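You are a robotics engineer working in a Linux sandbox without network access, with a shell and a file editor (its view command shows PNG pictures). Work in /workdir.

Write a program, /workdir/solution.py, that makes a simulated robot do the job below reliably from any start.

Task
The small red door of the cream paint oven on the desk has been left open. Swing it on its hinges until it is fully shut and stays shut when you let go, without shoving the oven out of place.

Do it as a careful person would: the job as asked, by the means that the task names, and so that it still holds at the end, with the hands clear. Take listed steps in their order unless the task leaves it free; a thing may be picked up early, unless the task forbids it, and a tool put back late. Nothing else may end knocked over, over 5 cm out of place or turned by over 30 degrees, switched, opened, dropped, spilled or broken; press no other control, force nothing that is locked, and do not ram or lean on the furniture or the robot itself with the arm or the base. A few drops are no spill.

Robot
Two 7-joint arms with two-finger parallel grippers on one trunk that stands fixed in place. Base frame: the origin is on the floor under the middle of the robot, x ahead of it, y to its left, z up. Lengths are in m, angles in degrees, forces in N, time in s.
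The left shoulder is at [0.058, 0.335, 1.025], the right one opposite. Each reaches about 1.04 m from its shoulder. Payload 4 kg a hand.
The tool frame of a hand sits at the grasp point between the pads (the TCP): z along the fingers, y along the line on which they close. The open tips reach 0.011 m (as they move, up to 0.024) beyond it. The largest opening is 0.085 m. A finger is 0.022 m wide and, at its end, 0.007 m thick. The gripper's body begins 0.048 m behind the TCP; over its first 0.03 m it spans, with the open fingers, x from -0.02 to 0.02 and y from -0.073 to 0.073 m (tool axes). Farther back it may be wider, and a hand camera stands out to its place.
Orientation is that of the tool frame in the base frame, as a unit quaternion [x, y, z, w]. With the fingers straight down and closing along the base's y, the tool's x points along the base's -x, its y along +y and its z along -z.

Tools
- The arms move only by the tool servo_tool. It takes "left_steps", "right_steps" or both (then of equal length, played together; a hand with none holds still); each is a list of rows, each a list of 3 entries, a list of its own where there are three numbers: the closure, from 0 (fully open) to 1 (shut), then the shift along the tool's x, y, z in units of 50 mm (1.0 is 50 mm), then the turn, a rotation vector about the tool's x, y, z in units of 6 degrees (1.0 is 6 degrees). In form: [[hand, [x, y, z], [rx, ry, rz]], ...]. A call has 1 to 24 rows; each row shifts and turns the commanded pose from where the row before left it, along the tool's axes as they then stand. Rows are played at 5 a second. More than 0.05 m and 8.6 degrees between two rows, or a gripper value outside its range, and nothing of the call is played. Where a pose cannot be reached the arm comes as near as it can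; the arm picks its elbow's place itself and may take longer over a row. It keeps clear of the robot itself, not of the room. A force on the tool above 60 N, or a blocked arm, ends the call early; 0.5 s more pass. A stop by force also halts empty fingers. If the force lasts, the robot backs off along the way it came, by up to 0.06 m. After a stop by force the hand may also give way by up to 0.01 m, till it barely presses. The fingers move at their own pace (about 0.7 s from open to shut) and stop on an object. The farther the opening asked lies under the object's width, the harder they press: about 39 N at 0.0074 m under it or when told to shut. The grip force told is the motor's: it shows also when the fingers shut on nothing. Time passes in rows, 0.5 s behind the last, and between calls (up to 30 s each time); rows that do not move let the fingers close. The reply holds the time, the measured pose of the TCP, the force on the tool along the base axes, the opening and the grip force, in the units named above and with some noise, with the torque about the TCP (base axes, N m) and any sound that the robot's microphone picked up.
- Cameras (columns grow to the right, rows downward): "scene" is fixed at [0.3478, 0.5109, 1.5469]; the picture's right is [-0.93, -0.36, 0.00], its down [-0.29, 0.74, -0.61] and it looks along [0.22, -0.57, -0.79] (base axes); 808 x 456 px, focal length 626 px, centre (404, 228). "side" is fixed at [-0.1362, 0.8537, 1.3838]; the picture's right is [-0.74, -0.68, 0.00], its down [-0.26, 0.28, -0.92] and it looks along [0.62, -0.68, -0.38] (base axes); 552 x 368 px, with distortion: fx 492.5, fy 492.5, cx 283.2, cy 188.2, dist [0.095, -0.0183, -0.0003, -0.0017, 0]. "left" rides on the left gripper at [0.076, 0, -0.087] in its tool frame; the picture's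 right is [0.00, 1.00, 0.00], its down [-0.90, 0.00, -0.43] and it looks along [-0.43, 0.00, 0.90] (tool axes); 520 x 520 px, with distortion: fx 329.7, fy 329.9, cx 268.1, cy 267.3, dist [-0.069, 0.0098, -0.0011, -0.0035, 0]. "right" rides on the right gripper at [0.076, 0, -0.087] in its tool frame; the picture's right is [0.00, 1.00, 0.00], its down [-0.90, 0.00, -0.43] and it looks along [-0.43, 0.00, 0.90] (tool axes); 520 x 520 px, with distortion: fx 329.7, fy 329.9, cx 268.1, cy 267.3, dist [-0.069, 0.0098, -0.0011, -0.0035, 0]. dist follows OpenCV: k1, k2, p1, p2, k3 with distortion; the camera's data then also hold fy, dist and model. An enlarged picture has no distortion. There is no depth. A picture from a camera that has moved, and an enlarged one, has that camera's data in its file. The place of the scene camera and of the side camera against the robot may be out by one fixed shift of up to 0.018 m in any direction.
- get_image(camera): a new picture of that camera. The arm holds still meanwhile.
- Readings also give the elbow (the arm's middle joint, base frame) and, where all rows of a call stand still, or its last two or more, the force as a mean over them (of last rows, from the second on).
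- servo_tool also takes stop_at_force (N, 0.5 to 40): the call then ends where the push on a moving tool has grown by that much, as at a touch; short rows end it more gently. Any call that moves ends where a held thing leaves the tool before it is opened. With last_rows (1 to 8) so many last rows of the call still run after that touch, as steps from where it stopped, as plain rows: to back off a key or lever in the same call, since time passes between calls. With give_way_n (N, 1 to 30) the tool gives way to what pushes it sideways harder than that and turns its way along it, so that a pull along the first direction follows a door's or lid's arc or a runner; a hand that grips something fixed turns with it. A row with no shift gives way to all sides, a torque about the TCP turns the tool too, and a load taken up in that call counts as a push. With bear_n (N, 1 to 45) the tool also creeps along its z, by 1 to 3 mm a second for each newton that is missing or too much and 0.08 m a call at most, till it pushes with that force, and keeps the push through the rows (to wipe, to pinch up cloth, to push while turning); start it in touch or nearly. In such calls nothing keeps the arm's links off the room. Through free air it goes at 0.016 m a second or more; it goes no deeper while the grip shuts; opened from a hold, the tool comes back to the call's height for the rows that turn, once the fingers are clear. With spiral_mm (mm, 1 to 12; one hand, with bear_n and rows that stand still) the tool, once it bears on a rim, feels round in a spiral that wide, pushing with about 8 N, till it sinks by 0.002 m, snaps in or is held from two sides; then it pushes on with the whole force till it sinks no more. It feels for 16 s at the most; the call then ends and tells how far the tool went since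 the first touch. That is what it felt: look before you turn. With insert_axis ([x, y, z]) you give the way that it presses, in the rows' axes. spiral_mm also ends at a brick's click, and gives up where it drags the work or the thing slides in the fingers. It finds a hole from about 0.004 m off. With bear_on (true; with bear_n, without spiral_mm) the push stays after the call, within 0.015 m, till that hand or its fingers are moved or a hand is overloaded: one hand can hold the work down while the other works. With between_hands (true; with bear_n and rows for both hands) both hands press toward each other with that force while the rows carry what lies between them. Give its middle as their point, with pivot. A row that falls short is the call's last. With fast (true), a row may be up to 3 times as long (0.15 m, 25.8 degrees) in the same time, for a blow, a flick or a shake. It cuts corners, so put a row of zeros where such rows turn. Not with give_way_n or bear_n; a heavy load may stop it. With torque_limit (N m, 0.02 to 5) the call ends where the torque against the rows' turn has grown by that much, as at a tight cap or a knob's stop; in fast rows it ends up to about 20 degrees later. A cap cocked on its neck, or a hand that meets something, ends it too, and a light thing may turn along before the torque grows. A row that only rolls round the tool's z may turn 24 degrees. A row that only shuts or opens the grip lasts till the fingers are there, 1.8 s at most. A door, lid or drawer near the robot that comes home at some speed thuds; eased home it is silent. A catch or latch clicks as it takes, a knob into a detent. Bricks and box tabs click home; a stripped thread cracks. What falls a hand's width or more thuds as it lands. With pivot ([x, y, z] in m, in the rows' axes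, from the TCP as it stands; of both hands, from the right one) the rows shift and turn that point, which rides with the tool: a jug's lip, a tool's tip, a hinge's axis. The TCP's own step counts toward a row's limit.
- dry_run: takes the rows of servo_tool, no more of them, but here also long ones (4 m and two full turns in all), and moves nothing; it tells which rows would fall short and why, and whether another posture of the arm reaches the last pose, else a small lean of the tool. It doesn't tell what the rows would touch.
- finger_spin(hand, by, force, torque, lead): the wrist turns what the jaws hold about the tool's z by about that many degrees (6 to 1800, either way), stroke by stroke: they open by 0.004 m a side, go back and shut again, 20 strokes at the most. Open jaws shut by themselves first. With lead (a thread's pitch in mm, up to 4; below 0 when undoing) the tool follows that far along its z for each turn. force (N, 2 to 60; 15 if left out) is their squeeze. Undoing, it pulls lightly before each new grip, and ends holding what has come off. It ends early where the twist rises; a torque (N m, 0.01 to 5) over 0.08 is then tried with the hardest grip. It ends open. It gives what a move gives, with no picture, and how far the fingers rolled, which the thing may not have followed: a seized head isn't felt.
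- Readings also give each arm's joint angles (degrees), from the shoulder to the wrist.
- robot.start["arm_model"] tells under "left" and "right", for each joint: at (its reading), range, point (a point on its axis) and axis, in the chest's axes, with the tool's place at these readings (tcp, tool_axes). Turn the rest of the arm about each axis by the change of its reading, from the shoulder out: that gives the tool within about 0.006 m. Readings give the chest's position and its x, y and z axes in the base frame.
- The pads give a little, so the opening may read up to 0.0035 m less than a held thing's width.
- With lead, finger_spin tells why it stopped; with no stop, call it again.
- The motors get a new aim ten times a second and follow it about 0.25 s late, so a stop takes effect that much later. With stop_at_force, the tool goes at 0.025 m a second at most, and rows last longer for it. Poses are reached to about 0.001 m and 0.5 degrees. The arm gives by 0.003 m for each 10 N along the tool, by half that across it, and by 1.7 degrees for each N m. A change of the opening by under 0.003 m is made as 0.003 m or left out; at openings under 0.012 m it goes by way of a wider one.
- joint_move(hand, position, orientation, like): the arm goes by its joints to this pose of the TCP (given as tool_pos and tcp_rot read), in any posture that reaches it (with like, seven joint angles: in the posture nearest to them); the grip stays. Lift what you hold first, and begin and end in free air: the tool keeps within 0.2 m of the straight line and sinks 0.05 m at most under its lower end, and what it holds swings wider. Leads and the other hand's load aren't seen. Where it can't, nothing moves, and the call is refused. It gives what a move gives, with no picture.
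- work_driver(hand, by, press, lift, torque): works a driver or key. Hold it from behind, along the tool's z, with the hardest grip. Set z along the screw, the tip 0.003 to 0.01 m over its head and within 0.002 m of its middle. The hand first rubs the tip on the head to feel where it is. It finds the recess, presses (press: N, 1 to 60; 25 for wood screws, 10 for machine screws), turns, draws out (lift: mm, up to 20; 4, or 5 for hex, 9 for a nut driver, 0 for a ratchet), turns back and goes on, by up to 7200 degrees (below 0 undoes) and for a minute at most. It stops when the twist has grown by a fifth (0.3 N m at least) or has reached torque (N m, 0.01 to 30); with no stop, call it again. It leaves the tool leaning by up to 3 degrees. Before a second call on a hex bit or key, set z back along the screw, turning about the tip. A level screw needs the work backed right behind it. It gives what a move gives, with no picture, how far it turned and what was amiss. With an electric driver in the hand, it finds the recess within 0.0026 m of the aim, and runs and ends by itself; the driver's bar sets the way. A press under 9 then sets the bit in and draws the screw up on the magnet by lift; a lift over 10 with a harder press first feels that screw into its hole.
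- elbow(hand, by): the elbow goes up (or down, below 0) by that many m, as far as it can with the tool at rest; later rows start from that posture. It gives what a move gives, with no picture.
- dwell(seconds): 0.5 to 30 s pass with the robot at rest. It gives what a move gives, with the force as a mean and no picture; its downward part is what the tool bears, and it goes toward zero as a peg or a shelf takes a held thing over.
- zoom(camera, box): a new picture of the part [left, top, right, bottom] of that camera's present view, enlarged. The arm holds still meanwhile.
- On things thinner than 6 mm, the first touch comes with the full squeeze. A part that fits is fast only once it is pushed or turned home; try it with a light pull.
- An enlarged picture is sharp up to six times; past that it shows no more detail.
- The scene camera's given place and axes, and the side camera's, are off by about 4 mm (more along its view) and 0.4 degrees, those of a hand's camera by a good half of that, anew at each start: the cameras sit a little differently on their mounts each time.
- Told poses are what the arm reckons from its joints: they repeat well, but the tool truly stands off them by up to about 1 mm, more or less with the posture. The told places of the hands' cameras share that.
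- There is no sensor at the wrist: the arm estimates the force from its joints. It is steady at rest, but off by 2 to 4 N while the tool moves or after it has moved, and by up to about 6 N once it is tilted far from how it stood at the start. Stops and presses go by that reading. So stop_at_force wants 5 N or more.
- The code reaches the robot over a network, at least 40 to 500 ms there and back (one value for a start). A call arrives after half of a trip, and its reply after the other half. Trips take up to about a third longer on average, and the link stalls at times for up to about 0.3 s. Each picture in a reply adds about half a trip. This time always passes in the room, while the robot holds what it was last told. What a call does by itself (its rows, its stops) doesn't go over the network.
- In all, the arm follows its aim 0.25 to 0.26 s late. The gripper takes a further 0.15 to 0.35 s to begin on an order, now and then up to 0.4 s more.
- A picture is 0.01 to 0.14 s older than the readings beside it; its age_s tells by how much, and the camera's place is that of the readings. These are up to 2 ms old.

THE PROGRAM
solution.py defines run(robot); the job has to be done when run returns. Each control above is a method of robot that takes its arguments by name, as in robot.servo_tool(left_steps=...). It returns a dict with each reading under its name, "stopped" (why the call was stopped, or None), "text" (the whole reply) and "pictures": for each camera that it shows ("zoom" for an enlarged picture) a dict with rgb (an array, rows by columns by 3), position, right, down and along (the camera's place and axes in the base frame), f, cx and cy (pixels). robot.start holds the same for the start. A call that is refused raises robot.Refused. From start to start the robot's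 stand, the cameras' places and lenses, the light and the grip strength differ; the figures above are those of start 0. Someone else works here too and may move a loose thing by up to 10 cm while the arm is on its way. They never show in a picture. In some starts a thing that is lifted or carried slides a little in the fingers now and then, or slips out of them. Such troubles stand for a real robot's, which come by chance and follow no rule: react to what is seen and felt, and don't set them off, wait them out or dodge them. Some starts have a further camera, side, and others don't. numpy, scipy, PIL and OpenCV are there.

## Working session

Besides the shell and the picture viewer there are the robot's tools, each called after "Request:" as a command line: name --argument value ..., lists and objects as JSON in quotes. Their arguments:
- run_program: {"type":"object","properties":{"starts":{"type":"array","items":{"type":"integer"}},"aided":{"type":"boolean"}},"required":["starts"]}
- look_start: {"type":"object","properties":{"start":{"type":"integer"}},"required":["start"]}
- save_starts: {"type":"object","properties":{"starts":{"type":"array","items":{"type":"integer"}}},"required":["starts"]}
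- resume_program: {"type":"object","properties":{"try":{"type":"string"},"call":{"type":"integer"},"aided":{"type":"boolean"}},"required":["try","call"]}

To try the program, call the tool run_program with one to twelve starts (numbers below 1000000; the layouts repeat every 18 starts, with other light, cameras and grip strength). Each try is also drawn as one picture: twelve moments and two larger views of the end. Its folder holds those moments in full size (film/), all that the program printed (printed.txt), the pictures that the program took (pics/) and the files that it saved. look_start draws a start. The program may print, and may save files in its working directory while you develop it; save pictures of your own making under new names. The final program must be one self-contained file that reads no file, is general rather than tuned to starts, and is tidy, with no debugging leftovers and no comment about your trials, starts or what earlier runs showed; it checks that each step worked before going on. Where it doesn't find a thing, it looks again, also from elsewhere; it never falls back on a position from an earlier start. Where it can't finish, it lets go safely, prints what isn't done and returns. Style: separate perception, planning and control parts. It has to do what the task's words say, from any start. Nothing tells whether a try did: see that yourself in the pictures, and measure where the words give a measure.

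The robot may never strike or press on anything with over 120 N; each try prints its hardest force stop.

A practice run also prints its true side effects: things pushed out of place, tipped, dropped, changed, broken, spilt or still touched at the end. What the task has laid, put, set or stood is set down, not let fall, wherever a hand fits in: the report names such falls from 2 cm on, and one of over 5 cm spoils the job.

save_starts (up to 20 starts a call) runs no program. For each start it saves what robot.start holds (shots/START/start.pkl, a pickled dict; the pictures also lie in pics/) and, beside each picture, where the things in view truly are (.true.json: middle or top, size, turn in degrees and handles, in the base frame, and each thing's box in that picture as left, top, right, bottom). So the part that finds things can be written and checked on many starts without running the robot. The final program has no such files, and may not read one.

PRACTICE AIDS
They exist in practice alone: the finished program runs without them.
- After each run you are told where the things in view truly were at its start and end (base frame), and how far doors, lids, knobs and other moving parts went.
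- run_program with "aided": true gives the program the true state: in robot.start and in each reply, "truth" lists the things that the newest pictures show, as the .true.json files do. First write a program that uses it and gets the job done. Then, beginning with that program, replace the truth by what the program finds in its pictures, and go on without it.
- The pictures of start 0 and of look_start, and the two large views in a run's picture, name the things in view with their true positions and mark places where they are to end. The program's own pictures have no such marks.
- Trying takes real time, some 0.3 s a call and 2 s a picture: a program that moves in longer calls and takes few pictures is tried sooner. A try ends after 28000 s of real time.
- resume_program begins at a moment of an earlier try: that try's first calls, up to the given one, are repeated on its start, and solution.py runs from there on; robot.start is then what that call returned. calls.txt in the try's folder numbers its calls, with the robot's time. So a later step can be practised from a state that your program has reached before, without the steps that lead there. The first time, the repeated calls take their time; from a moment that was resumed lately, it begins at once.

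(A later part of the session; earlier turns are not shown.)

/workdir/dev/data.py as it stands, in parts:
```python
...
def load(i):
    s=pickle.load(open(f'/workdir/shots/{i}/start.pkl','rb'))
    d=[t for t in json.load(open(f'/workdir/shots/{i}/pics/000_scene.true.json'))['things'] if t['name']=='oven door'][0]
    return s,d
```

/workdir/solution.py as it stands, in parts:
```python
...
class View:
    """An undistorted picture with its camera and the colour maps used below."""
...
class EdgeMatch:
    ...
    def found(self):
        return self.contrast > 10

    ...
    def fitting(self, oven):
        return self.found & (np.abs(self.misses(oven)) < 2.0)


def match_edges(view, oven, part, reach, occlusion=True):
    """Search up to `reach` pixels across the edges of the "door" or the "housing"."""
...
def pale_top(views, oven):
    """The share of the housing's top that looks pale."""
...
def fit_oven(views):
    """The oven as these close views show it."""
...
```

View /workdir/dev/end009.png

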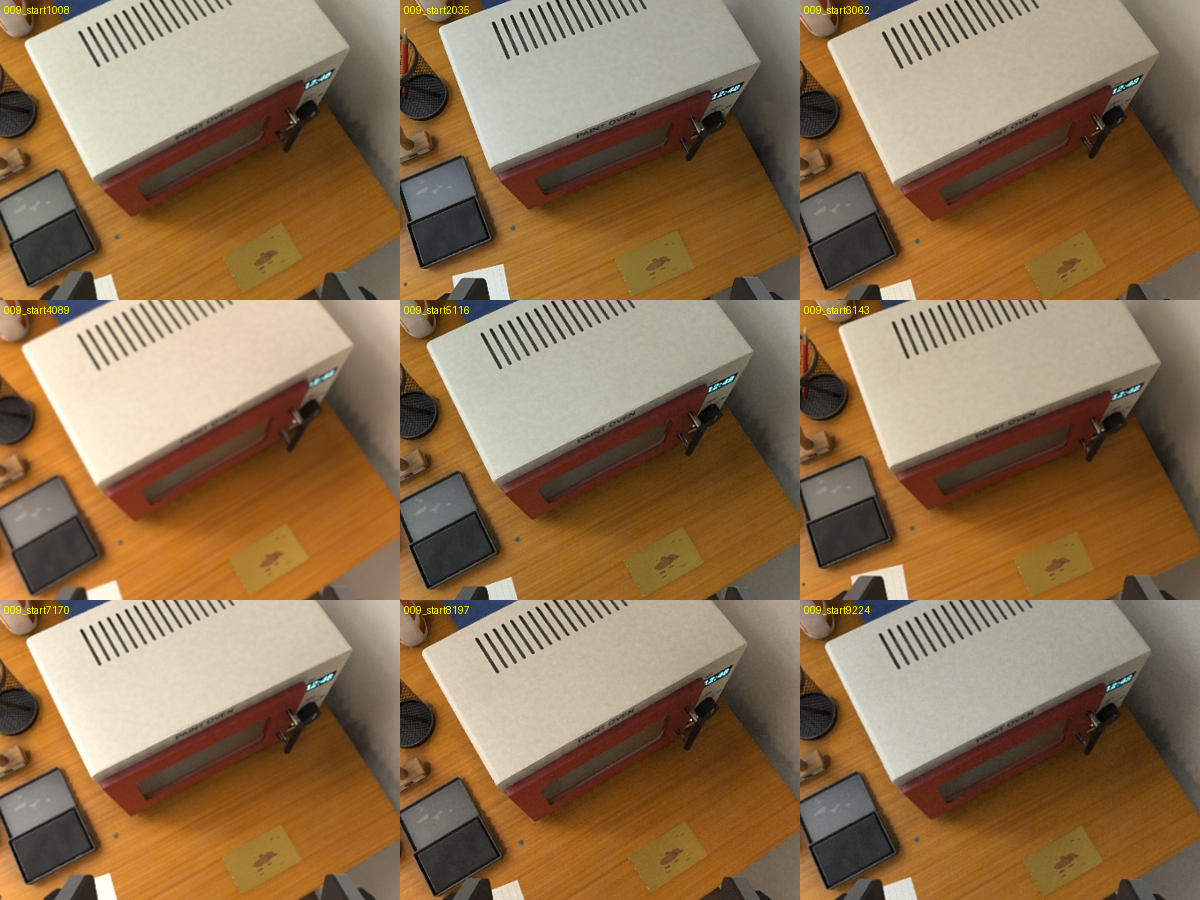

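Request:
run_program --starts '[10251,21070,32195,43302,54409,65516,76623,87730,98837]'

```text
start 10251: the program ran to its end; ended at 70 s after 18 calls; force stops 0; side effects: none; picture: runs/010_start10251/film.png
truly, at the start (base frame, m): oven door middle [0.65, 0.277, 0.824], turned to 80.0 degrees (shut 0.0, open 110.0); sixth left small parts cabinet drawer middle [0.488, -0.282, 1.088], slid to 0.0 (shut 0.0, open 0.125); seventh left small parts cabinet drawer middle [0.488, -0.282, 1.051], slid to 0.0 (shut 0.0, open 0.125); fifth left small parts cabinet drawer middle [0.488, -0.282, 1.124], slid to 0.0 (shut 0.0, open 0.125); bottom left small parts cabinet drawer middle [0.488, -0.282, 1.015], slid to 0.0 (shut 0.0, open 0.125); fourth left small parts cabinet drawer middle [0.488, -0.282, 1.161], slid to 0.0 (shut 0.0, open 0.125); third left small parts cabinet drawer middle [0.488, -0.282, 1.197], slid to 0.0 (shut 0.0, open 0.125); second left small parts cabinet drawer middle [0.488, -0.282, 1.234], slid to 0.0 (shut 0.0, open 0.125); sixth second small parts cabinet drawer middle [0.419, -0.35, 1.088], slid to 0.0 (shut 0.0, open 0.125); seventh second small parts cabinet drawer middle [0.419, -0.35, 1.051], slid to 0.0 (shut 0.0, open 0.125); fifth second small parts cabinet drawer middle [0.419, -0.35, 1.124], slid to 0.0 (shut 0.0, open 0.125); top left small parts cabinet drawer middle [0.488, -0.282, 1.27], slid to 0.0 (shut 0.0, open 0.125); bottom second small parts cabinet drawer middle [0.419, -0.35, 1.015], slid to 0.0 (shut 0.0, open 0.125); fourth second small parts cabinet drawer middle [0.419, -0.35, 1.161], slid to 0.0 (shut 0.0, open 0.125); third second small parts cabinet drawer middle [0.419, -0.35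, 1.197], slid to 0.0 (shut 0.0, open 0.125); repair card middle [0.566, 0.382, 0.74], turned 35.0 degrees
truly, at the end (base frame, m): oven door middle [0.817, 0.291, 0.824], turned to 0.0 degrees (shut 0.0, open 110.0); sixth left small parts cabinet drawer middle [0.488, -0.282, 1.088], slid to 0.0 (shut 0.0, open 0.125); seventh left small parts cabinet drawer middle [0.488, -0.282, 1.051], slid to 0.0 (shut 0.0, open 0.125); fifth left small parts cabinet drawer middle [0.488, -0.282, 1.124], slid to 0.0 (shut 0.0, open 0.125); bottom left small parts cabinet drawer middle [0.488, -0.282, 1.015], slid to 0.0 (shut 0.0, open 0.125); fourth left small parts cabinet drawer middle [0.488, -0.282, 1.161], slid to 0.0 (shut 0.0, open 0.125); third left small parts cabinet drawer middle [0.488, -0.282, 1.197], slid to 0.0 (shut 0.0, open 0.125); second left small parts cabinet drawer middle [0.488, -0.282, 1.234], slid to 0.0 (shut 0.0, open 0.125); sixth second small parts cabinet drawer middle [0.419, -0.35, 1.088], slid to 0.0 (shut 0.0, open 0.125); seventh second small parts cabinet drawer middle [0.419, -0.35, 1.051], slid to 0.0 (shut 0.0, open 0.125); fifth second small parts cabinet drawer middle [0.419, -0.35, 1.124], slid to 0.0 (shut 0.0, open 0.125); top left small parts cabinet drawer middle [0.488, -0.282, 1.27], slid to 0.0 (shut 0.0, open 0.125); bottom second small parts cabinet drawer middle [0.419, -0.35, 1.015], slid to 0.0 (shut 0.0, open 0.125); fourth second small parts cabinet drawer middle [0.419, -0.35, 1.161], slid to 0.0 (shut 0.0, open 0.125); third second small parts cabinet drawer middle [0.419, -0.35, 1.197], slid to 0.0 (shut 0.0, open 0.125); second second small parts cabinet drawer middle [0.419, -0.35, 1.234], slid to 0.0 (shut 0.0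, open 0.125)
truly, parts that move: oven door turns from 0 (shut) to 110 (open) degrees: 80 at the start, -0 to 80 on the way, 0 at the end; sixth left small parts cabinet drawer slides from 0 (shut) to 125 (open) mm: 0 at the start, 0 to 0 on the way, 0 at the end; seventh left small parts cabinet drawer slides from 0 (shut) to 125 (open) mm: 0 at the start, 0 to 0 on the way, 0 at the end; fifth left small parts cabinet drawer slides from 0 (shut) to 125 (open) mm: 0 at the start, 0 to 0 on the way, 0 at the end; bottom left small parts cabinet drawer slides from 0 (shut) to 125 (open) mm: 0 at the start, 0 to 0 on the way, 0 at the end; fourth left small parts cabinet drawer slides from 0 (shut) to 125 (open) mm: 0 at the start, 0 to 0 on the way, 0 at the end; third left small parts cabinet drawer slides from 0 (shut) to 125 (open) mm: 0 at the start, 0 to 0 on the way, 0 at the end; second left small parts cabinet drawer slides from 0 (shut) to 125 (open) mm: 0 at the start, 0 to 0 on the way, 0 at the end
The door is shut (measured opening -0.3 degrees) and the hand is clear.

start 21070: the program ran to its end; ended at 71 s after 18 calls; force stops 0; side effects: none; picture: runs/010_start21070/film.png
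truly, at the start (base frame, m): oven door middle [0.65, 0.206, 0.824], turned to 80.0 degrees (shut 0.0, open 110.0); seventh left small parts cabinet drawer middle [0.488, -0.352, 1.051], slid to 0.0 (shut 0.0, open 0.125); sixth left small parts cabinet drawer middle [0.488, -0.352, 1.088], slid to 0.0 (shut 0.0, open 0.125); bottom left small parts cabinet drawer middle [0.488, -0.352, 1.015], slid to 0.0 (shut 0.0, open 0.125); fifth left small parts cabinet drawer middle [0.488, -0.352, 1.124], slid to 0.0 (shut 0.0, open 0.125); fourth left small parts cabinet drawer middle [0.488, -0.352, 1.161], slid to 0.0 (shut 0.0, open 0.125); third left small parts cabinet drawer middle [0.488, -0.352, 1.197], slid to 0.0 (shut 0.0, open 0.125); repair card middle [0.566, 0.311, 0.74], turned 35.0 degrees; seventh second small parts cabinet drawer middle [0.419, -0.421, 1.051], slid to 0.0 (shut 0.0, open 0.125); sixth second small parts cabinet drawer middle [0.419, -0.421, 1.088], slid to 0.0 (shut 0.0, open 0.125); bottom second small parts cabinet drawer middle [0.419, -0.421, 1.015], slid to 0.0 (shut 0.0, open 0.125); fifth second small parts cabinet drawer middle [0.419, -0.421, 1.124], slid to 0.0 (shut 0.0, open 0.125); ink pad middle [0.678, 0.431, 0.748], turned -45.0 degrees; test key of the track tester middle [0.621, 0.529, 0.762], slid to -0.0 (shut 0.0, open 0.002); track tester middle [0.59, 0.591, 0.756], turned -45.0 degrees; rubber stamp middle [0.749, 0.524, 0.779], turned -45.0 degrees
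truly, at the end (base frame, m): oven door middle [0.817, 0.22, 0.824], turned to 0.0 degrees (shut 0.0, open 110.0); seventh left small parts cabinet drawer middle [0.488, -0.352, 1.051], slid to 0.0 (shut 0.0, open 0.125); sixth left small parts cabinet drawer middle [0.488, -0.352, 1.088], slid to 0.0 (shut 0.0, open 0.125); bottom left small parts cabinet drawer middle [0.488, -0.352, 1.015], slid to 0.0 (shut 0.0, open 0.125); fifth left small parts cabinet drawer middle [0.488, -0.352, 1.124], slid to 0.0 (shut 0.0, open 0.125); fourth left small parts cabinet drawer middle [0.488, -0.352, 1.161], slid to 0.0 (shut 0.0, open 0.125); third left small parts cabinet drawer middle [0.488, -0.352, 1.197], slid to 0.0 (shut 0.0, open 0.125); seventh second small parts cabinet drawer middle [0.419, -0.421, 1.051], slid to 0.0 (shut 0.0, open 0.125); sixth second small parts cabinet drawer middle [0.419, -0.421, 1.088], slid to 0.0 (shut 0.0, open 0.125); bottom second small parts cabinet drawer middle [0.419, -0.421, 1.015], slid to 0.0 (shut 0.0, open 0.125); fifth second small parts cabinet drawer middle [0.419, -0.421, 1.124], slid to 0.0 (shut 0.0, open 0.125); brass sheet middle [0.721, 0.113, 0.741], turned -45.0 degrees; repair card middle [0.566, 0.311, 0.74], turned 35.0 degrees; bottom third small parts cabinet drawer middle [0.351, -0.489, 1.015], slid to 0.0 (shut 0.0, open 0.125); paint oven middle [0.907, 0.271, 0.822], turned -45.0 degrees; oven dial middle [0.925, 0.108, 0.802], turned to 0.0 degrees (shut 0.0, open 120.0)
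truly, parts that move: oven door turns from 0 (shut) to 110 (open) degrees: 80 at the start, -0 to 80 on the way, 0 at the end; seventh left small parts cabinet drawer slides from 0 (shut) to 125 (open) mm: 0 at the start, 0 to 0 on the way, 0 at the end; sixth left small parts cabinet drawer slides from 0 (shut) to 125 (open) mm: 0 at the start, 0 to 0 on the way, 0 at the end; bottom left small parts cabinet drawer slides from 0 (shut) to 125 (open) mm: 0 at the start, 0 to 0 on the way, 0 at the end; fifth left small parts cabinet drawer slides from 0 (shut) to 125 (open) mm: 0 at the start, 0 to 0 on the way, 0 at the end; fourth left small parts cabinet drawer slides from 0 (shut) to 125 (open) mm: 0 at the start, 0 to 0 on the way, 0 at the end; third left small parts cabinet drawer slides from 0 (shut) to 125 (open) mm: 0 at the start, 0 to 0 on the way, 0 at the end; seventh second small parts cabinet drawer slides from 0 (shut) to 125 (open) mm: 0 at the start, 0 to 0 on the way, 0 at the end
The door is shut (measured opening -0.2 degrees) and the hand is clear.

start 32195: the program ran to its end; ended at 70 s after 18 calls; force stops 0; side effects: none; picture: runs/010_start32195/film.png
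truly, at the start (base frame, m): oven door middle [0.615, 0.171, 0.824], turned to 80.0 degrees (shut 0.0, open 110.0); bottom left small parts cabinet drawer middle [0.452, -0.388, 1.015], slid to 0.0 (shut 0.0, open 0.125); seventh left small parts cabinet drawer middle [0.452, -0.388, 1.051], slid to 0.0 (shut 0.0, open 0.125); sixth left small parts cabinet drawer middle [0.452, -0.388, 1.088], slid to 0.0 (shut 0.0, open 0.125); fifth left small parts cabinet drawer middle [0.452, -0.388, 1.124], slid to 0.0 (shut 0.0, open 0.125); fourth left small parts cabinet drawer middle [0.452, -0.388, 1.161], slid to 0.0 (shut 0.0, open 0.125); third left small parts cabinet drawer middle [0.452, -0.388, 1.197], slid to 0.0 (shut 0.0, open 0.125); repair card middle [0.53, 0.276, 0.74], turned 35.0 degrees; bottom second small parts cabinet drawer middle [0.384, -0.456, 1.015], slid to 0.0 (shut 0.0, open 0.125); seventh second small parts cabinet drawer middle [0.384, -0.456, 1.051], slid to 0.0 (shut 0.0, open 0.125); second left small parts cabinet drawer middle [0.452, -0.388, 1.234], slid to 0.0 (shut 0.0, open 0.125); sixth second small parts cabinet drawer middle [0.384, -0.456, 1.088], slid to 0.0 (shut 0.0, open 0.125); brass sheet middle [0.686, 0.078, 0.741], turned -45.0 degrees; fifth second small parts cabinet drawer middle [0.384, -0.456, 1.124], slid to 0.0 (shut 0.0, open 0.125); ink pad middle [0.643, 0.396, 0.748], turned -45.0 degrees; top left small parts cabinet drawer middle [0.452, -0.388, 1.27], slid to 0.0 (shut 0.0, open 0.125)
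truly, at the end (base frame, m): oven door middle [0.782, 0.184, 0.824], turned to 0.0 degrees (shut 0.0, open 110.0); bottom left small parts cabinet drawer middle [0.452, -0.388, 1.015], slid to 0.0 (shut 0.0, open 0.125); seventh left small parts cabinet drawer middle [0.452, -0.388, 1.051], slid to 0.0 (shut 0.0, open 0.125); sixth left small parts cabinet drawer middle [0.452, -0.388, 1.088], slid to 0.0 (shut 0.0, open 0.125); fifth left small parts cabinet drawer middle [0.452, -0.388, 1.124], slid to 0.0 (shut 0.0, open 0.125); fourth left small parts cabinet drawer middle [0.452, -0.388, 1.161], slid to 0.0 (shut 0.0, open 0.125); third left small parts cabinet drawer middle [0.452, -0.388, 1.197], slid to 0.0 (shut 0.0, open 0.125); bottom second small parts cabinet drawer middle [0.384, -0.456, 1.015], slid to 0.0 (shut 0.0, open 0.125); seventh second small parts cabinet drawer middle [0.384, -0.456, 1.051], slid to 0.0 (shut 0.0, open 0.125); second left small parts cabinet drawer middle [0.452, -0.388, 1.234], slid to 0.0 (shut 0.0, open 0.125); sixth second small parts cabinet drawer middle [0.384, -0.456, 1.088], slid to 0.0 (shut 0.0, open 0.125); brass sheet middle [0.686, 0.078, 0.741], turned -45.0 degrees; fifth second small parts cabinet drawer middle [0.384, -0.456, 1.124], slid to 0.0 (shut 0.0, open 0.125); top left small parts cabinet drawer middle [0.452, -0.388, 1.27], slid to 0.0 (shut 0.0, open 0.125); fourth second small parts cabinet drawer middle [0.384, -0.456, 1.161], slid to 0.0 (shut 0.0, open 0.125); repair card middle [0.53, 0.276, 0.74], turned 35.0 degrees
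truly, parts that move: oven door turns from 0 (shut) to 110 (open) degrees: 80 at the start, -0 to 80 on the way, 0 at the end; bottom left small parts cabinet drawer slides from 0 (shut) to 125 (open) mm: 0 at the start, 0 to 0 on the way, 0 at the end; seventh left small parts cabinet drawer slides from 0 (shut) to 125 (open) mm: 0 at the start, 0 to 0 on the way, 0 at the end; sixth left small parts cabinet drawer slides from 0 (shut) to 125 (open) mm: 0 at the start, 0 to 0 on the way, 0 at the end; fifth left small parts cabinet drawer slides from 0 (shut) to 125 (open) mm: 0 at the start, 0 to 0 on the way, 0 at the end; fourth left small parts cabinet drawer slides from 0 (shut) to 125 (open) mm: 0 at the start, 0 to 0 on the way, 0 at the end; third left small parts cabinet drawer slides from 0 (shut) to 125 (open) mm: 0 at the start, 0 to 0 on the way, 0 at the end; bottom second small parts cabinet drawer slides from 0 (shut) to 125 (open) mm: 0 at the start, 0 to 0 on the way, 0 at the end
The door is shut (measured opening -0.3 degrees) and the hand is clear.

start 43302: the program ran to its end; ended at 62 s after 18 calls; force stops 0; side effects: none; picture: runs/010_start43302/film.png
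truly, at the start (base frame, m): oven door middle [0.65, 0.206, 0.824], turned to 80.0 degrees (shut 0.0, open 110.0); seventh left small parts cabinet drawer middle [0.488, -0.352, 1.051], slid to 0.0 (shut 0.0, open 0.125); bottom left small parts cabinet drawer middle [0.488, -0.352, 1.015], slid to 0.0 (shut 0.0, open 0.125); sixth left small parts cabinet drawer middle [0.488, -0.352, 1.088], slid to 0.0 (shut 0.0, open 0.125); fifth left small parts cabinet drawer middle [0.488, -0.352, 1.124], slid to 0.0 (shut 0.0, open 0.125); fourth left small parts cabinet drawer middle [0.488, -0.352, 1.161], slid to 0.0 (shut 0.0, open 0.125); third left small parts cabinet drawer middle [0.488, -0.352, 1.197], slid to 0.0 (shut 0.0, open 0.125); repair card middle [0.566, 0.311, 0.74], turned 35.0 degrees; second left small parts cabinet drawer middle [0.488, -0.352, 1.234], slid to 0.0 (shut 0.0, open 0.125); seventh second small parts cabinet drawer middle [0.419, -0.421, 1.051], slid to 0.0 (shut 0.0, open 0.125); bottom second small parts cabinet drawer middle [0.419, -0.421, 1.015], slid to 0.0 (shut 0.0, open 0.125); sixth second small parts cabinet drawer middle [0.419, -0.421, 1.088], slid to 0.0 (shut 0.0, open 0.125); fifth second small parts cabinet drawer middle [0.419, -0.421, 1.124], slid to 0.0 (shut 0.0, open 0.125); top left small parts cabinet drawer middle [0.488, -0.352, 1.27], slid to 0.0 (shut 0.0, open 0.125); fourth second small parts cabinet drawer middle [0.419, -0.421, 1.161], slid to 0.0 (shut 0.0, open 0.125); third second small parts cabinet drawer middle [0.419, -0.421, 1.197], slid to 0.0 (shut 0.0, open 0.125)
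truly, at the end (base frame, m): oven door middle [0.817, 0.22, 0.824], turned to 0.0 degrees (shut 0.0, open 110.0); seventh left small parts cabinet drawer middle [0.488, -0.352, 1.051], slid to 0.0 (shut 0.0, open 0.125); bottom left small parts cabinet drawer middle [0.488, -0.352, 1.015], slid to 0.0 (shut 0.0, open 0.125); sixth left small parts cabinet drawer middle [0.488, -0.352, 1.088], slid to 0.0 (shut 0.0, open 0.125); fifth left small parts cabinet drawer middle [0.488, -0.352, 1.124], slid to 0.0 (shut 0.0, open 0.125); fourth left small parts cabinet drawer middle [0.488, -0.352, 1.161], slid to 0.0 (shut 0.0, open 0.125); third left small parts cabinet drawer middle [0.488, -0.352, 1.197], slid to 0.0 (shut 0.0, open 0.125); second left small parts cabinet drawer middle [0.488, -0.352, 1.234], slid to 0.0 (shut 0.0, open 0.125); seventh second small parts cabinet drawer middle [0.419, -0.421, 1.051], slid to 0.0 (shut 0.0, open 0.125); bottom second small parts cabinet drawer middle [0.419, -0.421, 1.015], slid to 0.0 (shut 0.0, open 0.125); sixth second small parts cabinet drawer middle [0.419, -0.421, 1.088], slid to 0.0 (shut 0.0, open 0.125); fifth second small parts cabinet drawer middle [0.419, -0.421, 1.124], slid to 0.0 (shut 0.0, open 0.125); top left small parts cabinet drawer middle [0.488, -0.352, 1.27], slid to 0.0 (shut 0.0, open 0.125); brass sheet middle [0.721, 0.113, 0.741], turned -45.0 degrees; fourth second small parts cabinet drawer middle [0.419, -0.421, 1.161], slid to 0.0 (shut 0.0, open 0.125); third second small parts cabinet drawer middle [0.419, -0.421, 1.197], slid to 0.0 (shut 0.0, open 0.125)
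truly, parts that move: oven door turns from 0 (shut) to 110 (open) degrees: 80 at the start, -0 to 80 on the way, 0 at the end; seventh left small parts cabinet drawer slides from 0 (shut) to 125 (open) mm: 0 at the start, 0 to 0 on the way, 0 at the end; bottom left small parts cabinet drawer slides from 0 (shut) to 125 (open) mm: 0 at the start, 0 to 0 on the way, 0 at the end; sixth left small parts cabinet drawer slides from 0 (shut) to 125 (open) mm: 0 at the start, 0 to 0 on the way, 0 at the end; fifth left small parts cabinet drawer slides from 0 (shut) to 125 (open) mm: 0 at the start, 0 to 0 on the way, 0 at the end; fourth left small parts cabinet drawer slides from 0 (shut) to 125 (open) mm: 0 at the start, 0 to 0 on the way, 0 at the end; third left small parts cabinet drawer slides from 0 (shut) to 125 (open) mm: 0 at the start, 0 to 0 on the way, 0 at the end; second left small parts cabinet drawer slides from 0 (shut) to 125 (open) mm: 0 at the start, 0 to 0 on the way, 0 at the end
The door is shut (measured opening -0.1 degrees) and the hand is clear.

start 54409: the program ran to its end; ended at 66 s after 18 calls; force stops 0; side effects: none; picture: runs/010_start54409/film.png
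truly, at the start (base frame, m): oven door middle [0.615, 0.171, 0.824], turned to 80.0 degrees (shut 0.0, open 110.0); seventh left small parts cabinet drawer middle [0.452, -0.388, 1.051], slid to 0.0 (shut 0.0, open 0.125); repair card middle [0.53, 0.276, 0.74], turned 35.0 degrees; bottom left small parts cabinet drawer middle [0.452, -0.388, 1.015], slid to 0.0 (shut 0.0, open 0.125); fourth left small parts cabinet drawer middle [0.452, -0.388, 1.161], slid to 0.0 (shut 0.0, open 0.125); third left small parts cabinet drawer middle [0.452, -0.388, 1.197], slid to 0.0 (shut 0.0, open 0.125); second left small parts cabinet drawer middle [0.452, -0.388, 1.234], slid to 0.0 (shut 0.0, open 0.125); top left small parts cabinet drawer middle [0.452, -0.388, 1.27], slid to 0.0 (shut 0.0, open 0.125); ink pad middle [0.643, 0.396, 0.748], turned -45.0 degrees; fifth second small parts cabinet drawer middle [0.384, -0.456, 1.124], slid to 0.0 (shut 0.0, open 0.125); fourth second small parts cabinet drawer middle [0.384, -0.456, 1.161], slid to 0.0 (shut 0.0, open 0.125); third second small parts cabinet drawer middle [0.384, -0.456, 1.197], slid to 0.0 (shut 0.0, open 0.125); test key of the track tester middle [0.585, 0.494, 0.762], slid to -0.0 (shut 0.0, open 0.002); second second small parts cabinet drawer middle [0.384, -0.456, 1.234], slid to 0.0 (shut 0.0, open 0.125); brass sheet middle [0.686, 0.078, 0.741], turned -45.0 degrees; top second small parts cabinet drawer middle [0.384, -0.456, 1.27], slid to 0.0 (shut 0.0, open 0.125)
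truly, at the end (base frame, m): oven door middle [0.782, 0.185, 0.824], turned to 0.0 degrees (shut 0.0, open 110.0); bottom left small parts cabinet drawer middle [0.452, -0.388, 1.015], slid to 0.0 (shut 0.0, open 0.125); fourth left small parts cabinet drawer middle [0.452, -0.388, 1.161], slid to 0.0 (shut 0.0, open 0.125); third left small parts cabinet drawer middle [0.452, -0.388, 1.197], slid to 0.0 (shut 0.0, open 0.125); second left small parts cabinet drawer middle [0.452, -0.388, 1.234], slid to 0.0 (shut 0.0, open 0.125); top left small parts cabinet drawer middle [0.452, -0.388, 1.27], slid to 0.0 (shut 0.0, open 0.125); fifth second small parts cabinet drawer middle [0.384, -0.456, 1.124], slid to 0.0 (shut 0.0, open 0.125); fourth second small parts cabinet drawer middle [0.384, -0.456, 1.161], slid to 0.0 (shut 0.0, open 0.125); third second small parts cabinet drawer middle [0.384, -0.456, 1.197], slid to 0.0 (shut 0.0, open 0.125); brass sheet middle [0.686, 0.078, 0.741], turned -45.0 degrees; second second small parts cabinet drawer middle [0.384, -0.456, 1.234], slid to 0.0 (shut 0.0, open 0.125); repair card middle [0.53, 0.276, 0.74], turned 35.0 degrees; top second small parts cabinet drawer middle [0.384, -0.456, 1.27], slid to 0.0 (shut 0.0, open 0.125); paint oven middle [0.871, 0.235, 0.822], turned -45.0 degrees; oven dial middle [0.89, 0.073, 0.802], turned to 0.0 degrees (shut 0.0, open 120.0); ink pad middle [0.643, 0.396, 0.748], turned -45.0 degrees
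truly, parts that move: oven door turns from 0 (shut) to 110 (open) degrees: 80 at the start, -0 to 80 on the way, 0 at the end; seventh left small parts cabinet drawer slides from 0 (shut) to 125 (open) mm: 0 at the start, 0 to 0 on the way, 0 at the end; bottom left small parts cabinet drawer slides from 0 (shut) to 125 (open) mm: 0 at the start, 0 to 0 on the way, 0 at the end; fourth left small parts cabinet drawer slides from 0 (shut) to 125 (open) mm: 0 at the start, 0 to 0 on the way, 0 at the end; third left small parts cabinet drawer slides from 0 (shut) to 125 (open) mm: 0 at the start, 0 to 0 on the way, 0 at the end; second left small parts cabinet drawer slides from 0 (shut) to 125 (open) mm: 0 at the start, 0 to 0 on the way, 0 at the end; top left small parts cabinet drawer slides from 0 (shut) to 125 (open) mm: 0 at the start, 0 to 0 on the way, 0 at the end; fifth second small parts cabinet drawer slides from 0 (shut) to 125 (open) mm: 0 at the start, 0 to 0 on the way, 0 at the end
The door is shut (measured opening -0.3 degrees) and the hand is clear.

start 65516: the program ran to its end; ended at 64 s after 18 calls; force stops 0; side effects: none; picture: runs/010_start65516/film.png
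truly, at the start (base frame, m): oven door middle [0.65, 0.206, 0.824], turned to 80.0 degrees (shut 0.0, open 110.0); bottom left small parts cabinet drawer middle [0.488, -0.352, 1.015], slid to 0.0 (shut 0.0, open 0.125); seventh left small parts cabinet drawer middle [0.488, -0.352, 1.051], slid to 0.0 (shut 0.0, open 0.125); sixth left small parts cabinet drawer middle [0.488, -0.352, 1.088], slid to 0.0 (shut 0.0, open 0.125); fifth left small parts cabinet drawer middle [0.488, -0.352, 1.124], slid to 0.0 (shut 0.0, open 0.125); fourth left small parts cabinet drawer middle [0.488, -0.352, 1.161], slid to 0.0 (shut 0.0, open 0.125); third left small parts cabinet drawer middle [0.488, -0.352, 1.197], slid to 0.0 (shut 0.0, open 0.125); repair card middle [0.566, 0.311, 0.74], turned 35.0 degrees; second left small parts cabinet drawer middle [0.488, -0.352, 1.234], slid to 0.0 (shut 0.0, open 0.125); bottom second small parts cabinet drawer middle [0.419, -0.421, 1.015], slid to 0.0 (shut 0.0, open 0.125); seventh second small parts cabinet drawer middle [0.419, -0.421, 1.051], slid to 0.0 (shut 0.0, open 0.125); second second small parts cabinet drawer middle [0.419, -0.421, 1.234], slid to 0.0 (shut 0.0, open 0.125); ink pad middle [0.678, 0.431, 0.748], turned -45.0 degrees; top second small parts cabinet drawer middle [0.419, -0.421, 1.27], slid to 0.0 (shut 0.0, open 0.125); brass sheet middle [0.721, 0.113, 0.741], turned -45.0 degrees; bottom third small parts cabinet drawer middle [0.351, -0.489, 1.015], slid to 0.0 (shut 0.0, open 0.125)
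truly, at the end (base frame, m): oven door middle [0.817, 0.22, 0.824], turned to 0.0 degrees (shut 0.0, open 110.0); bottom left small parts cabinet drawer middle [0.488, -0.352, 1.015], slid to 0.0 (shut 0.0, open 0.125); seventh left small parts cabinet drawer middle [0.488, -0.352, 1.051], slid to 0.0 (shut 0.0, open 0.125); sixth left small parts cabinet drawer middle [0.488, -0.352, 1.088], slid to 0.0 (shut 0.0, open 0.125); fifth left small parts cabinet drawer middle [0.488, -0.352, 1.124], slid to 0.0 (shut 0.0, open 0.125); fourth left small parts cabinet drawer middle [0.488, -0.352, 1.161], slid to 0.0 (shut 0.0, open 0.125); third left small parts cabinet drawer middle [0.488, -0.352, 1.197], slid to 0.0 (shut 0.0, open 0.125); second left small parts cabinet drawer middle [0.488, -0.352, 1.234], slid to 0.0 (shut 0.0, open 0.125); bottom second small parts cabinet drawer middle [0.419, -0.421, 1.015], slid to 0.0 (shut 0.0, open 0.125); seventh second small parts cabinet drawer middle [0.419, -0.421, 1.051], slid to 0.0 (shut 0.0, open 0.125); second second small parts cabinet drawer middle [0.419, -0.421, 1.234], slid to 0.0 (shut 0.0, open 0.125); brass sheet middle [0.721, 0.113, 0.741], turned -45.0 degrees; top second small parts cabinet drawer middle [0.419, -0.421, 1.27], slid to 0.0 (shut 0.0, open 0.125); bottom third small parts cabinet drawer middle [0.351, -0.489, 1.015], slid to 0.0 (shut 0.0, open 0.125); seventh third small parts cabinet drawer middle [0.351, -0.489, 1.051], slid to 0.0 (shut 0.0, open 0.125); repair card middle [0.566, 0.311, 0.74], turned 35.0 degrees
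truly, parts that move: oven door turns from 0 (shut) to 110 (open) degrees: 80 at the start, -0 to 80 on the way, 0 at the end; bottom left small parts cabinet drawer slides from 0 (shut) to 125 (open) mm: 0 at the start, 0 to 0 on the way, 0 at the end; seventh left small parts cabinet drawer slides from 0 (shut) to 125 (open) mm: 0 at the start, 0 to 0 on the way, 0 at the end; sixth left small parts cabinet drawer slides from 0 (shut) to 125 (open) mm: 0 at the start, 0 to 0 on the way, 0 at the end; fifth left small parts cabinet drawer slides from 0 (shut) to 125 (open) mm: 0 at the start, 0 to 0 on the way, 0 at the end; fourth left small parts cabinet drawer slides from 0 (shut) to 125 (open) mm: 0 at the start, 0 to 0 on the way, 0 at the end; third left small parts cabinet drawer slides from 0 (shut) to 125 (open) mm: 0 at the start, 0 to 0 on the way, 0 at the end; second left small parts cabinet drawer slides from 0 (shut) to 125 (open) mm: 0 at the start, 0 to 0 on the way, 0 at the end
The door is shut (measured opening -0.3 degrees) and the hand is clear.

start 76623: the program ran to its end; ended at 63 s after 18 calls; force stops 0; side effects: none; picture: runs/010_start76623/film.png
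truly, at the start (base frame, m): oven door middle [0.615, 0.171, 0.824], turned to 80.0 degrees (shut 0.0, open 110.0); bottom left small parts cabinet drawer middle [0.452, -0.388, 1.015], slid to 0.0 (shut 0.0, open 0.125); seventh left small parts cabinet drawer middle [0.452, -0.388, 1.051], slid to 0.0 (shut 0.0, open 0.125); sixth left small parts cabinet drawer middle [0.452, -0.388, 1.088], slid to 0.0 (shut 0.0, open 0.125); fifth left small parts cabinet drawer middle [0.452, -0.388, 1.124], slid to 0.0 (shut 0.0, open 0.125); repair card middle [0.53, 0.276, 0.74], turned 35.0 degrees; fourth left small parts cabinet drawer middle [0.452, -0.388, 1.161], slid to 0.0 (shut 0.0, open 0.125); third left small parts cabinet drawer middle [0.452, -0.388, 1.197], slid to 0.0 (shut 0.0, open 0.125); ink pad middle [0.643, 0.396, 0.748], turned -45.0 degrees; second left small parts cabinet drawer middle [0.452, -0.388, 1.234], slid to 0.0 (shut 0.0, open 0.125); bottom second small parts cabinet drawer middle [0.384, -0.456, 1.015], slid to 0.0 (shut 0.0, open 0.125); seventh second small parts cabinet drawer middle [0.384, -0.456, 1.051], slid to 0.0 (shut 0.0, open 0.125); test key of the track tester middle [0.585, 0.494, 0.762], slid to -0.0 (shut 0.0, open 0.002); sixth second small parts cabinet drawer middle [0.384, -0.456, 1.088], slid to 0.0 (shut 0.0, open 0.125); fifth second small parts cabinet drawer middle [0.384, -0.456, 1.124], slid to 0.0 (shut 0.0, open 0.125); brass sheet middle [0.686, 0.078, 0.741], turned -45.0 degrees
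truly, at the end (base frame, m): oven door middle [0.782, 0.185, 0.824], turned to 0.0 degrees (shut 0.0, open 110.0); bottom left small parts cabinet drawer middle [0.452, -0.388, 1.015], slid to 0.0 (shut 0.0, open 0.125); seventh left small parts cabinet drawer middle [0.452, -0.388, 1.051], slid to 0.0 (shut 0.0, open 0.125); sixth left small parts cabinet drawer middle [0.452, -0.388, 1.088], slid to 0.0 (shut 0.0, open 0.125); fifth left small parts cabinet drawer middle [0.452, -0.388, 1.124], slid to 0.0 (shut 0.0, open 0.125); fourth left small parts cabinet drawer middle [0.452, -0.388, 1.161], slid to 0.0 (shut 0.0, open 0.125); third left small parts cabinet drawer middle [0.452, -0.388, 1.197], slid to 0.0 (shut 0.0, open 0.125); second left small parts cabinet drawer middle [0.452, -0.388, 1.234], slid to 0.0 (shut 0.0, open 0.125); bottom second small parts cabinet drawer middle [0.384, -0.456, 1.015], slid to 0.0 (shut 0.0, open 0.125); seventh second small parts cabinet drawer middle [0.384, -0.456, 1.051], slid to 0.0 (shut 0.0, open 0.125); sixth second small parts cabinet drawer middle [0.384, -0.456, 1.088], slid to 0.0 (shut 0.0, open 0.125); brass sheet middle [0.686, 0.078, 0.741], turned -45.0 degrees; fifth second small parts cabinet drawer middle [0.384, -0.456, 1.124], slid to 0.0 (shut 0.0, open 0.125); repair card middle [0.53, 0.276, 0.74], turned 35.0 degrees; fourth second small parts cabinet drawer middle [0.384, -0.456, 1.161], slid to 0.0 (shut 0.0, open 0.125); paint oven middle [0.871, 0.235, 0.822], turned -45.0 degrees
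truly, parts that move: oven door turns from 0 (shut) to 110 (open) degrees: 80 at the start, -0 to 80 on the way, 0 at the end; bottom left small parts cabinet drawer slides from 0 (shut) to 125 (open) mm: 0 at the start, 0 to 0 on the way, 0 at the end; seventh left small parts cabinet drawer slides from 0 (shut) to 125 (open) mm: 0 at the start, 0 to 0 on the way, 0 at the end; sixth left small parts cabinet drawer slides from 0 (shut) to 125 (open) mm: 0 at the start, 0 to 0 on the way, 0 at the end; fifth left small parts cabinet drawer slides from 0 (shut) to 125 (open) mm: 0 at the start, 0 to 0 on the way, 0 at the end; fourth left small parts cabinet drawer slides from 0 (shut) to 125 (open) mm: 0 at the start, 0 to 0 on the way, 0 at the end; third left small parts cabinet drawer slides from 0 (shut) to 125 (open) mm: 0 at the start, 0 to 0 on the way, 0 at the end; second left small parts cabinet drawer slides from 0 (shut) to 125 (open) mm: 0 at the start, 0 to 0 on the way, 0 at the end
The door is shut (measured opening -0.3 degrees) and the hand is clear.

start 87730: the program ran to its end; ended at 66 s after 18 calls; force stops 0; side effects: none; picture: runs/010_start87730/film.png
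truly, at the start (base frame, m): oven door middle [0.65, 0.206, 0.824], turned to 80.0 degrees (shut 0.0, open 110.0); seventh left small parts cabinet drawer middle [0.488, -0.352, 1.051], slid to 0.0 (shut 0.0, open 0.125); sixth left small parts cabinet drawer middle [0.488, -0.352, 1.088], slid to 0.0 (shut 0.0, open 0.125); bottom left small parts cabinet drawer middle [0.488, -0.352, 1.015], slid to 0.0 (shut 0.0, open 0.125); fifth left small parts cabinet drawer middle [0.488, -0.352, 1.124], slid to 0.0 (shut 0.0, open 0.125); fourth left small parts cabinet drawer middle [0.488, -0.352, 1.161], slid to 0.0 (shut 0.0, open 0.125); repair card middle [0.566, 0.311, 0.74], turned 35.0 degrees; seventh second small parts cabinet drawer middle [0.419, -0.421, 1.051], slid to 0.0 (shut 0.0, open 0.125); sixth second small parts cabinet drawer middle [0.419, -0.421, 1.088], slid to 0.0 (shut 0.0, open 0.125); bottom second small parts cabinet drawer middle [0.419, -0.421, 1.015], slid to 0.0 (shut 0.0, open 0.125); ink pad middle [0.678, 0.431, 0.748], turned -45.0 degrees; test key of the track tester middle [0.621, 0.529, 0.762], slid to -0.0 (shut 0.0, open 0.002); track tester middle [0.59, 0.591, 0.756], turned -45.0 degrees; rubber stamp middle [0.749, 0.524, 0.779], turned -45.0 degrees; bottom third small parts cabinet drawer middle [0.351, -0.489, 1.015], slid to 0.0 (shut 0.0, open 0.125); screw box lid middle [0.374, 0.657, 0.752], turned -54.0 degrees
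truly, at the end (base frame, m): oven door middle [0.817, 0.22, 0.824], turned to 0.0 degrees (shut 0.0, open 110.0); seventh left small parts cabinet drawer middle [0.488, -0.352, 1.051], slid to 0.0 (shut 0.0, open 0.125); sixth left small parts cabinet drawer middle [0.488, -0.352, 1.088], slid to 0.0 (shut 0.0, open 0.125); bottom left small parts cabinet drawer middle [0.488, -0.352, 1.015], slid to 0.0 (shut 0.0, open 0.125); fifth left small parts cabinet drawer middle [0.488, -0.352, 1.124], slid to 0.0 (shut 0.0, open 0.125); fourth left small parts cabinet drawer middle [0.488, -0.352, 1.161], slid to 0.0 (shut 0.0, open 0.125); seventh second small parts cabinet drawer middle [0.419, -0.421, 1.051], slid to 0.0 (shut 0.0, open 0.125); sixth second small parts cabinet drawer middle [0.419, -0.421, 1.088], slid to 0.0 (shut 0.0, open 0.125); bottom second small parts cabinet drawer middle [0.419, -0.421, 1.015], slid to 0.0 (shut 0.0, open 0.125); brass sheet middle [0.721, 0.113, 0.741], turned -45.0 degrees; repair card middle [0.566, 0.311, 0.74], turned 35.0 degrees; paint oven middle [0.907, 0.271, 0.822], turned -45.0 degrees; oven dial middle [0.925, 0.108, 0.802], turned to 0.0 degrees (shut 0.0, open 120.0); ink pad middle [0.678, 0.431, 0.748], turned -45.0 degrees; bottom third small parts cabinet drawer middle [0.351, -0.489, 1.015], slid to 0.0 (shut 0.0, open 0.125)
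truly, parts that move: oven door turns from 0 (shut) to 110 (open) degrees: 80 at the start, -0 to 80 on the way, 0 at the end; seventh left small parts cabinet drawer slides from 0 (shut) to 125 (open) mm: 0 at the start, 0 to 0 on the way, 0 at the end; sixth left small parts cabinet drawer slides from 0 (shut) to 125 (open) mm: 0 at the start, 0 to 0 on the way, 0 at the end; bottom left small parts cabinet drawer slides from 0 (shut) to 125 (open) mm: 0 at the start, 0 to 0 on the way, 0 at the end; fifth left small parts cabinet drawer slides from 0 (shut) to 125 (open) mm: 0 at the start, 0 to 0 on the way, 0 at the end; fourth left small parts cabinet drawer slides from 0 (shut) to 125 (open) mm: 0 at the start, 0 to 0 on the way, 0 at the end; seventh second small parts cabinet drawer slides from 0 (shut) to 125 (open) mm: 0 at the start, 0 to 0 on the way, 0 at the end; sixth second small parts cabinet drawer slides from 0 (shut) to 125 (open) mm: 0 at the start, 0 to 0 on the way, 0 at the end
The door is shut (measured opening -0.2 degrees) and the hand is clear.

start 98837: the program ran to its end; ended at 72 s after 18 calls; force stops 0; side effects: none; picture: runs/010_start98837/film.png
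truly, at the start (base frame, m): oven door middle [0.615, 0.171, 0.824], turned to 80.0 degrees (shut 0.0, open 110.0); bottom left small parts cabinet drawer middle [0.452, -0.388, 1.015], slid to 0.0 (shut 0.0, open 0.125); seventh left small parts cabinet drawer middle [0.452, -0.388, 1.051], slid to 0.0 (shut 0.0, open 0.125); sixth left small parts cabinet drawer middle [0.452, -0.388, 1.088], slid to 0.0 (shut 0.0, open 0.125); fifth left small parts cabinet drawer middle [0.452, -0.388, 1.124], slid to 0.0 (shut 0.0, open 0.125); fourth left small parts cabinet drawer middle [0.452, -0.388, 1.161], slid to 0.0 (shut 0.0, open 0.125); third left small parts cabinet drawer middle [0.452, -0.388, 1.197], slid to 0.0 (shut 0.0, open 0.125); repair card middle [0.53, 0.276, 0.74], turned 35.0 degrees; brass sheet middle [0.686, 0.078, 0.741], turned -45.0 degrees; ink pad middle [0.643, 0.396, 0.748], turned -45.0 degrees
truly, at the end (base frame, m): oven door middle [0.782, 0.185, 0.824], turned to 0.0 degrees (shut 0.0, open 110.0); bottom left small parts cabinet drawer middle [0.452, -0.388, 1.015], slid to 0.0 (shut 0.0, open 0.125); seventh left small parts cabinet drawer middle [0.452, -0.388, 1.051], slid to 0.0 (shut 0.0, open 0.125); sixth left small parts cabinet drawer middle [0.452, -0.388, 1.088], slid to 0.0 (shut 0.0, open 0.125); fifth left small parts cabinet drawer middle [0.452, -0.388, 1.124], slid to 0.0 (shut 0.0, open 0.125); fourth left small parts cabinet drawer middle [0.452, -0.388, 1.161], slid to 0.0 (shut 0.0, open 0.125); third left small parts cabinet drawer middle [0.452, -0.388, 1.197], slid to 0.0 (shut 0.0, open 0.125); brass sheet middle [0.686, 0.078, 0.741], turned -45.0 degrees; repair card middle [0.53, 0.276, 0.74],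 turned 35.0 degrees; paint oven middle [0.871, 0.235, 0.822], turned -45.0 degrees; oven dial middle [0.89, 0.073, 0.802], turned to 0.0 degrees (shut 0.0, open 120.0); ink pad middle [0.643, 0.396, 0.748], turned -45.0 degrees
truly, parts that move: oven door turns from 0 (shut) to 110 (open) degrees: 80 at the start, -0 to 80 on the way, 0 at the end; bottom left small parts cabinet drawer slides from 0 (shut) to 125 (open) mm: 0 at the start, 0 to 0 on the way, 0 at the end; seventh left small parts cabinet drawer slides from 0 (shut) to 125 (open) mm: 0 at the start, 0 to 0 on the way, 0 at the end; sixth left small parts cabinet drawer slides from 0 (shut) to 125 (open) mm: 0 at the start, 0 to 0 on the way, 0 at the end; fifth left small parts cabinet drawer slides from 0 (shut) to 125 (open) mm: 0 at the start, 0 to 0 on the way, 0 at the end; fourth left small parts cabinet drawer slides from 0 (shut) to 125 (open) mm: 0 at the start, 0 to 0 on the way, 0 at the end; third left small parts cabinet drawer slides from 0 (shut) to 125 (open) mm: 0 at the start, 0 to 0 on the way, 0 at the end; test key of the track tester slides from 0 (shut) to 2 (open) mm: -0 at the start, -0 to -0 on the way, -0 at the end
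The door is shut (measured opening -0.2 degrees) and the hand is clear.
```

```bash
cd /workdir && cat > dev/t_margin.py <<'EOF'
import sys,glob,json; sys.path[:0]=['dev','.']
import numpy as np, solution as S
from PIL import Image, ImageDraw
def pic(f,gain=1.0,cast=(1,1,1)):
    p=json.load(open(f[:-4]+'.json')); p['rgb']=np.clip(np.array(Image.open(f).convert('RGB'))*gain*np.array(cast),0,255).astype(np.uint8); return p
def V(p):
    v=S.View(p); v.last_clear_row=291; return v
ims=[]
for d in sorted(glob.glob('runs/009_*')+glob.glob('runs/010_*')):
    fs=sorted(glob.glob(d+'/pics/*_left.png'))[1:]
    if '010_' in d:
        im=Image.open(fs[-1]).convert('RGB').crop((60,40,460,340)); ImageDraw.Draw(im).text((4,4),d[5:],fill=(255,255,0)); ims.append(im)
    out=[d[9:]]
    for pair in (fs[:2],fs[-2:]):
        vs=[V(pic(f)) for f in pair]; o=S.fit_oven(vs)
        hp=sum(S.match_edges(v,o,'housing',3).fitting(o).sum() for v in vs)
        out.append('open %.1f hp %d pale %.2f door %.2f'%(o.opening,hp,S.pale_top(vs,o),min(S.match_edges(v,o,'door',3).found.mean() for v in vs)))
        if pair==fs[:2]:
            m=S.match_edges(V(pic(fs[2])),o,'door',10).found; out.append('hover %d %.2f'%(len(m),m.mean()))
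    st=[]
    for g,c in ((0.65,(1,1,1)),(1.3,(1,1,1)),(1,(1.08,1,0.9)),(1,(0.92,1,1.1))):
        for pair in (fs[:2],fs[-2:]):
            try: st.append('%.1f'%S.fit_oven([V(pic(f,g,c)) for f in pair]).opening)
            except S.Trouble: st.append('FAIL')
    print(' | '.join(out),'||',' '.join(st),flush=True)
W=Image.new('RGB',(1200,900))
for i,im in enumerate(ims): W.paste(im,(i%3*400,i//3*300))
W.save('dev/end010.png')
EOF
python3 dev/t_margin.py
```

```text
start1008 | open 80.2 hp 415 pale 1.00 door 0.99 | hover 119 1.00 | open -0.4 hp 285 pale 1.00 door 0.98 || 80.2 -0.4 80.3 -0.4 80.2 -0.4 80.2 -0.4
start2035 | open 80.4 hp 344 pale 1.00 door 0.98 | hover 121 1.00 | open -0.3 hp 296 pale 1.00 door 0.97 || 80.4 -0.3 80.4 -0.3 80.4 -0.3 80.4 -0.3
start3062 | open 80.2 hp 277 pale 1.00 door 0.82 | hover 121 1.00 | open -0.2 hp 210 pale 0.99 door 0.97 || 80.2 -0.2 80.2 -0.2 80.2 -0.2 80.2 -0.2
start4089 | open 80.4 hp 269 pale 1.00 door 0.98 | hover 119 1.00 | open -0.4 hp 213 pale 1.00 door 0.98 || 80.4 -0.5 80.3 -0.5 80.4 -0.4 80.3 -0.4
start5116 | open 80.4 hp 364 pale 1.00 door 0.99 | hover 120 1.00 | open -0.3 hp 244 pale 1.00 door 0.98 || 80.4 -0.3 80.4 -0.3 80.4 -0.3 80.4 -0.3
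start6143 | open 80.1 hp 365 pale 1.00 door 0.98 | hover 122 1.00 | open -0.1 hp 295 pale 1.00 door 0.95 || 80.1 -0.1 80.1 -0.1 80.1 -0.1 80.1 -0.1
start7170 | open 80.4 hp 415 pale 1.00 door 0.98 | hover 120 1.00 | open -0.2 hp 289 pale 1.00 door 0.98 || 80.4 -0.2 80.4 -0.3 80.4 -0.2 80.3 -0.2
start8197 | open 80.3 hp 403 pale 1.00 door 0.99 | hover 118 1.00 | open -0.2 hp 282 pale 1.00 door 0.98 || 80.3 -0.3 80.3 -0.2 80.3 -0.2 80.3 -0.2
start9224 | open 80.1 hp 375 pale 1.00 door 0.99 | hover 118 1.00 | open -0.3 hp 257 pale 1.00 door 0.98 || 80.1 -0.2 80.1 -0.3 80.1 -0.3 80.1 -0.3
start10251 | open 81.2 hp 381 pale 1.00 door 0.98 | hover 122 1.00 | open -0.3 hp 262 pale 1.00 door 0.97 || 81.2 -0.3 81.3 -0.3 81.3 -0.3 81.2 -0.3
start21070 | open 80.1 hp 333 pale 1.00 door 0.82 | hover 121 1.00 | open -0.2 hp 222 pale 1.00 door 0.98 || 80.1 -0.2 80.1 -0.2 80.1 -0.2 80.1 -0.2
start32195 | open 80.4 hp 354 pale 1.00 door 0.98 | hover 119 1.00 | open -0.3 hp 279 pale 1.00 door 0.98 || 80.4 -0.3 80.4 -0.3 80.4 -0.3 80.4 -0.3
start43302 | open 80.1 hp 377 pale 1.00 door 0.99 | hover 121 1.00 | open -0.1 hp 269 pale 1.00 door 0.97 || 80.1 -0.1 80.1 -0.1 80.1 -0.1 80.1 -0.1
start54409 | open 80.3 hp 384 pale 1.00 door 0.99 | hover 119 1.00 | open -0.3 hp 271 pale 1.00 door 0.98 || 80.3 -0.3 80.2 -0.3 80.3 -0.3 80.3 -0.2
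start65516 | open 80.4 hp 388 pale 1.00 door 0.99 | hover 121 1.00 | open -0.3 hp 289 pale 1.00 door 0.97 || 80.4 -0.3 80.4 -0.4 80.4 -0.3 80.4 -0.4
start76623 | open 79.4 hp 334 pale 1.00 door 0.98 | hover 119 1.00 | open -0.3 hp 259 pale 1.00 door 0.99 || 79.4 -0.3 79.4 -0.3 79.4 -0.3 79.4 -0.3
start87730 | open 80.3 hp 363 pale 1.00 door 0.98 | hover 121 1.00 | open -0.2 hp 239 pale 1.00 door 0.98 || 80.3 -0.3 80.3 -0.2 80.3 -0.3 FAIL FAIL
start98837 | open 80.6 hp 399 pale 1.00 door 0.99 | hover 119 1.00 | open -0.2 hp 217 pale 1.00 door 0.97 || 80.6 -0.2 80.5 -0.2 80.6 -0.2 80.6 -0.2
```

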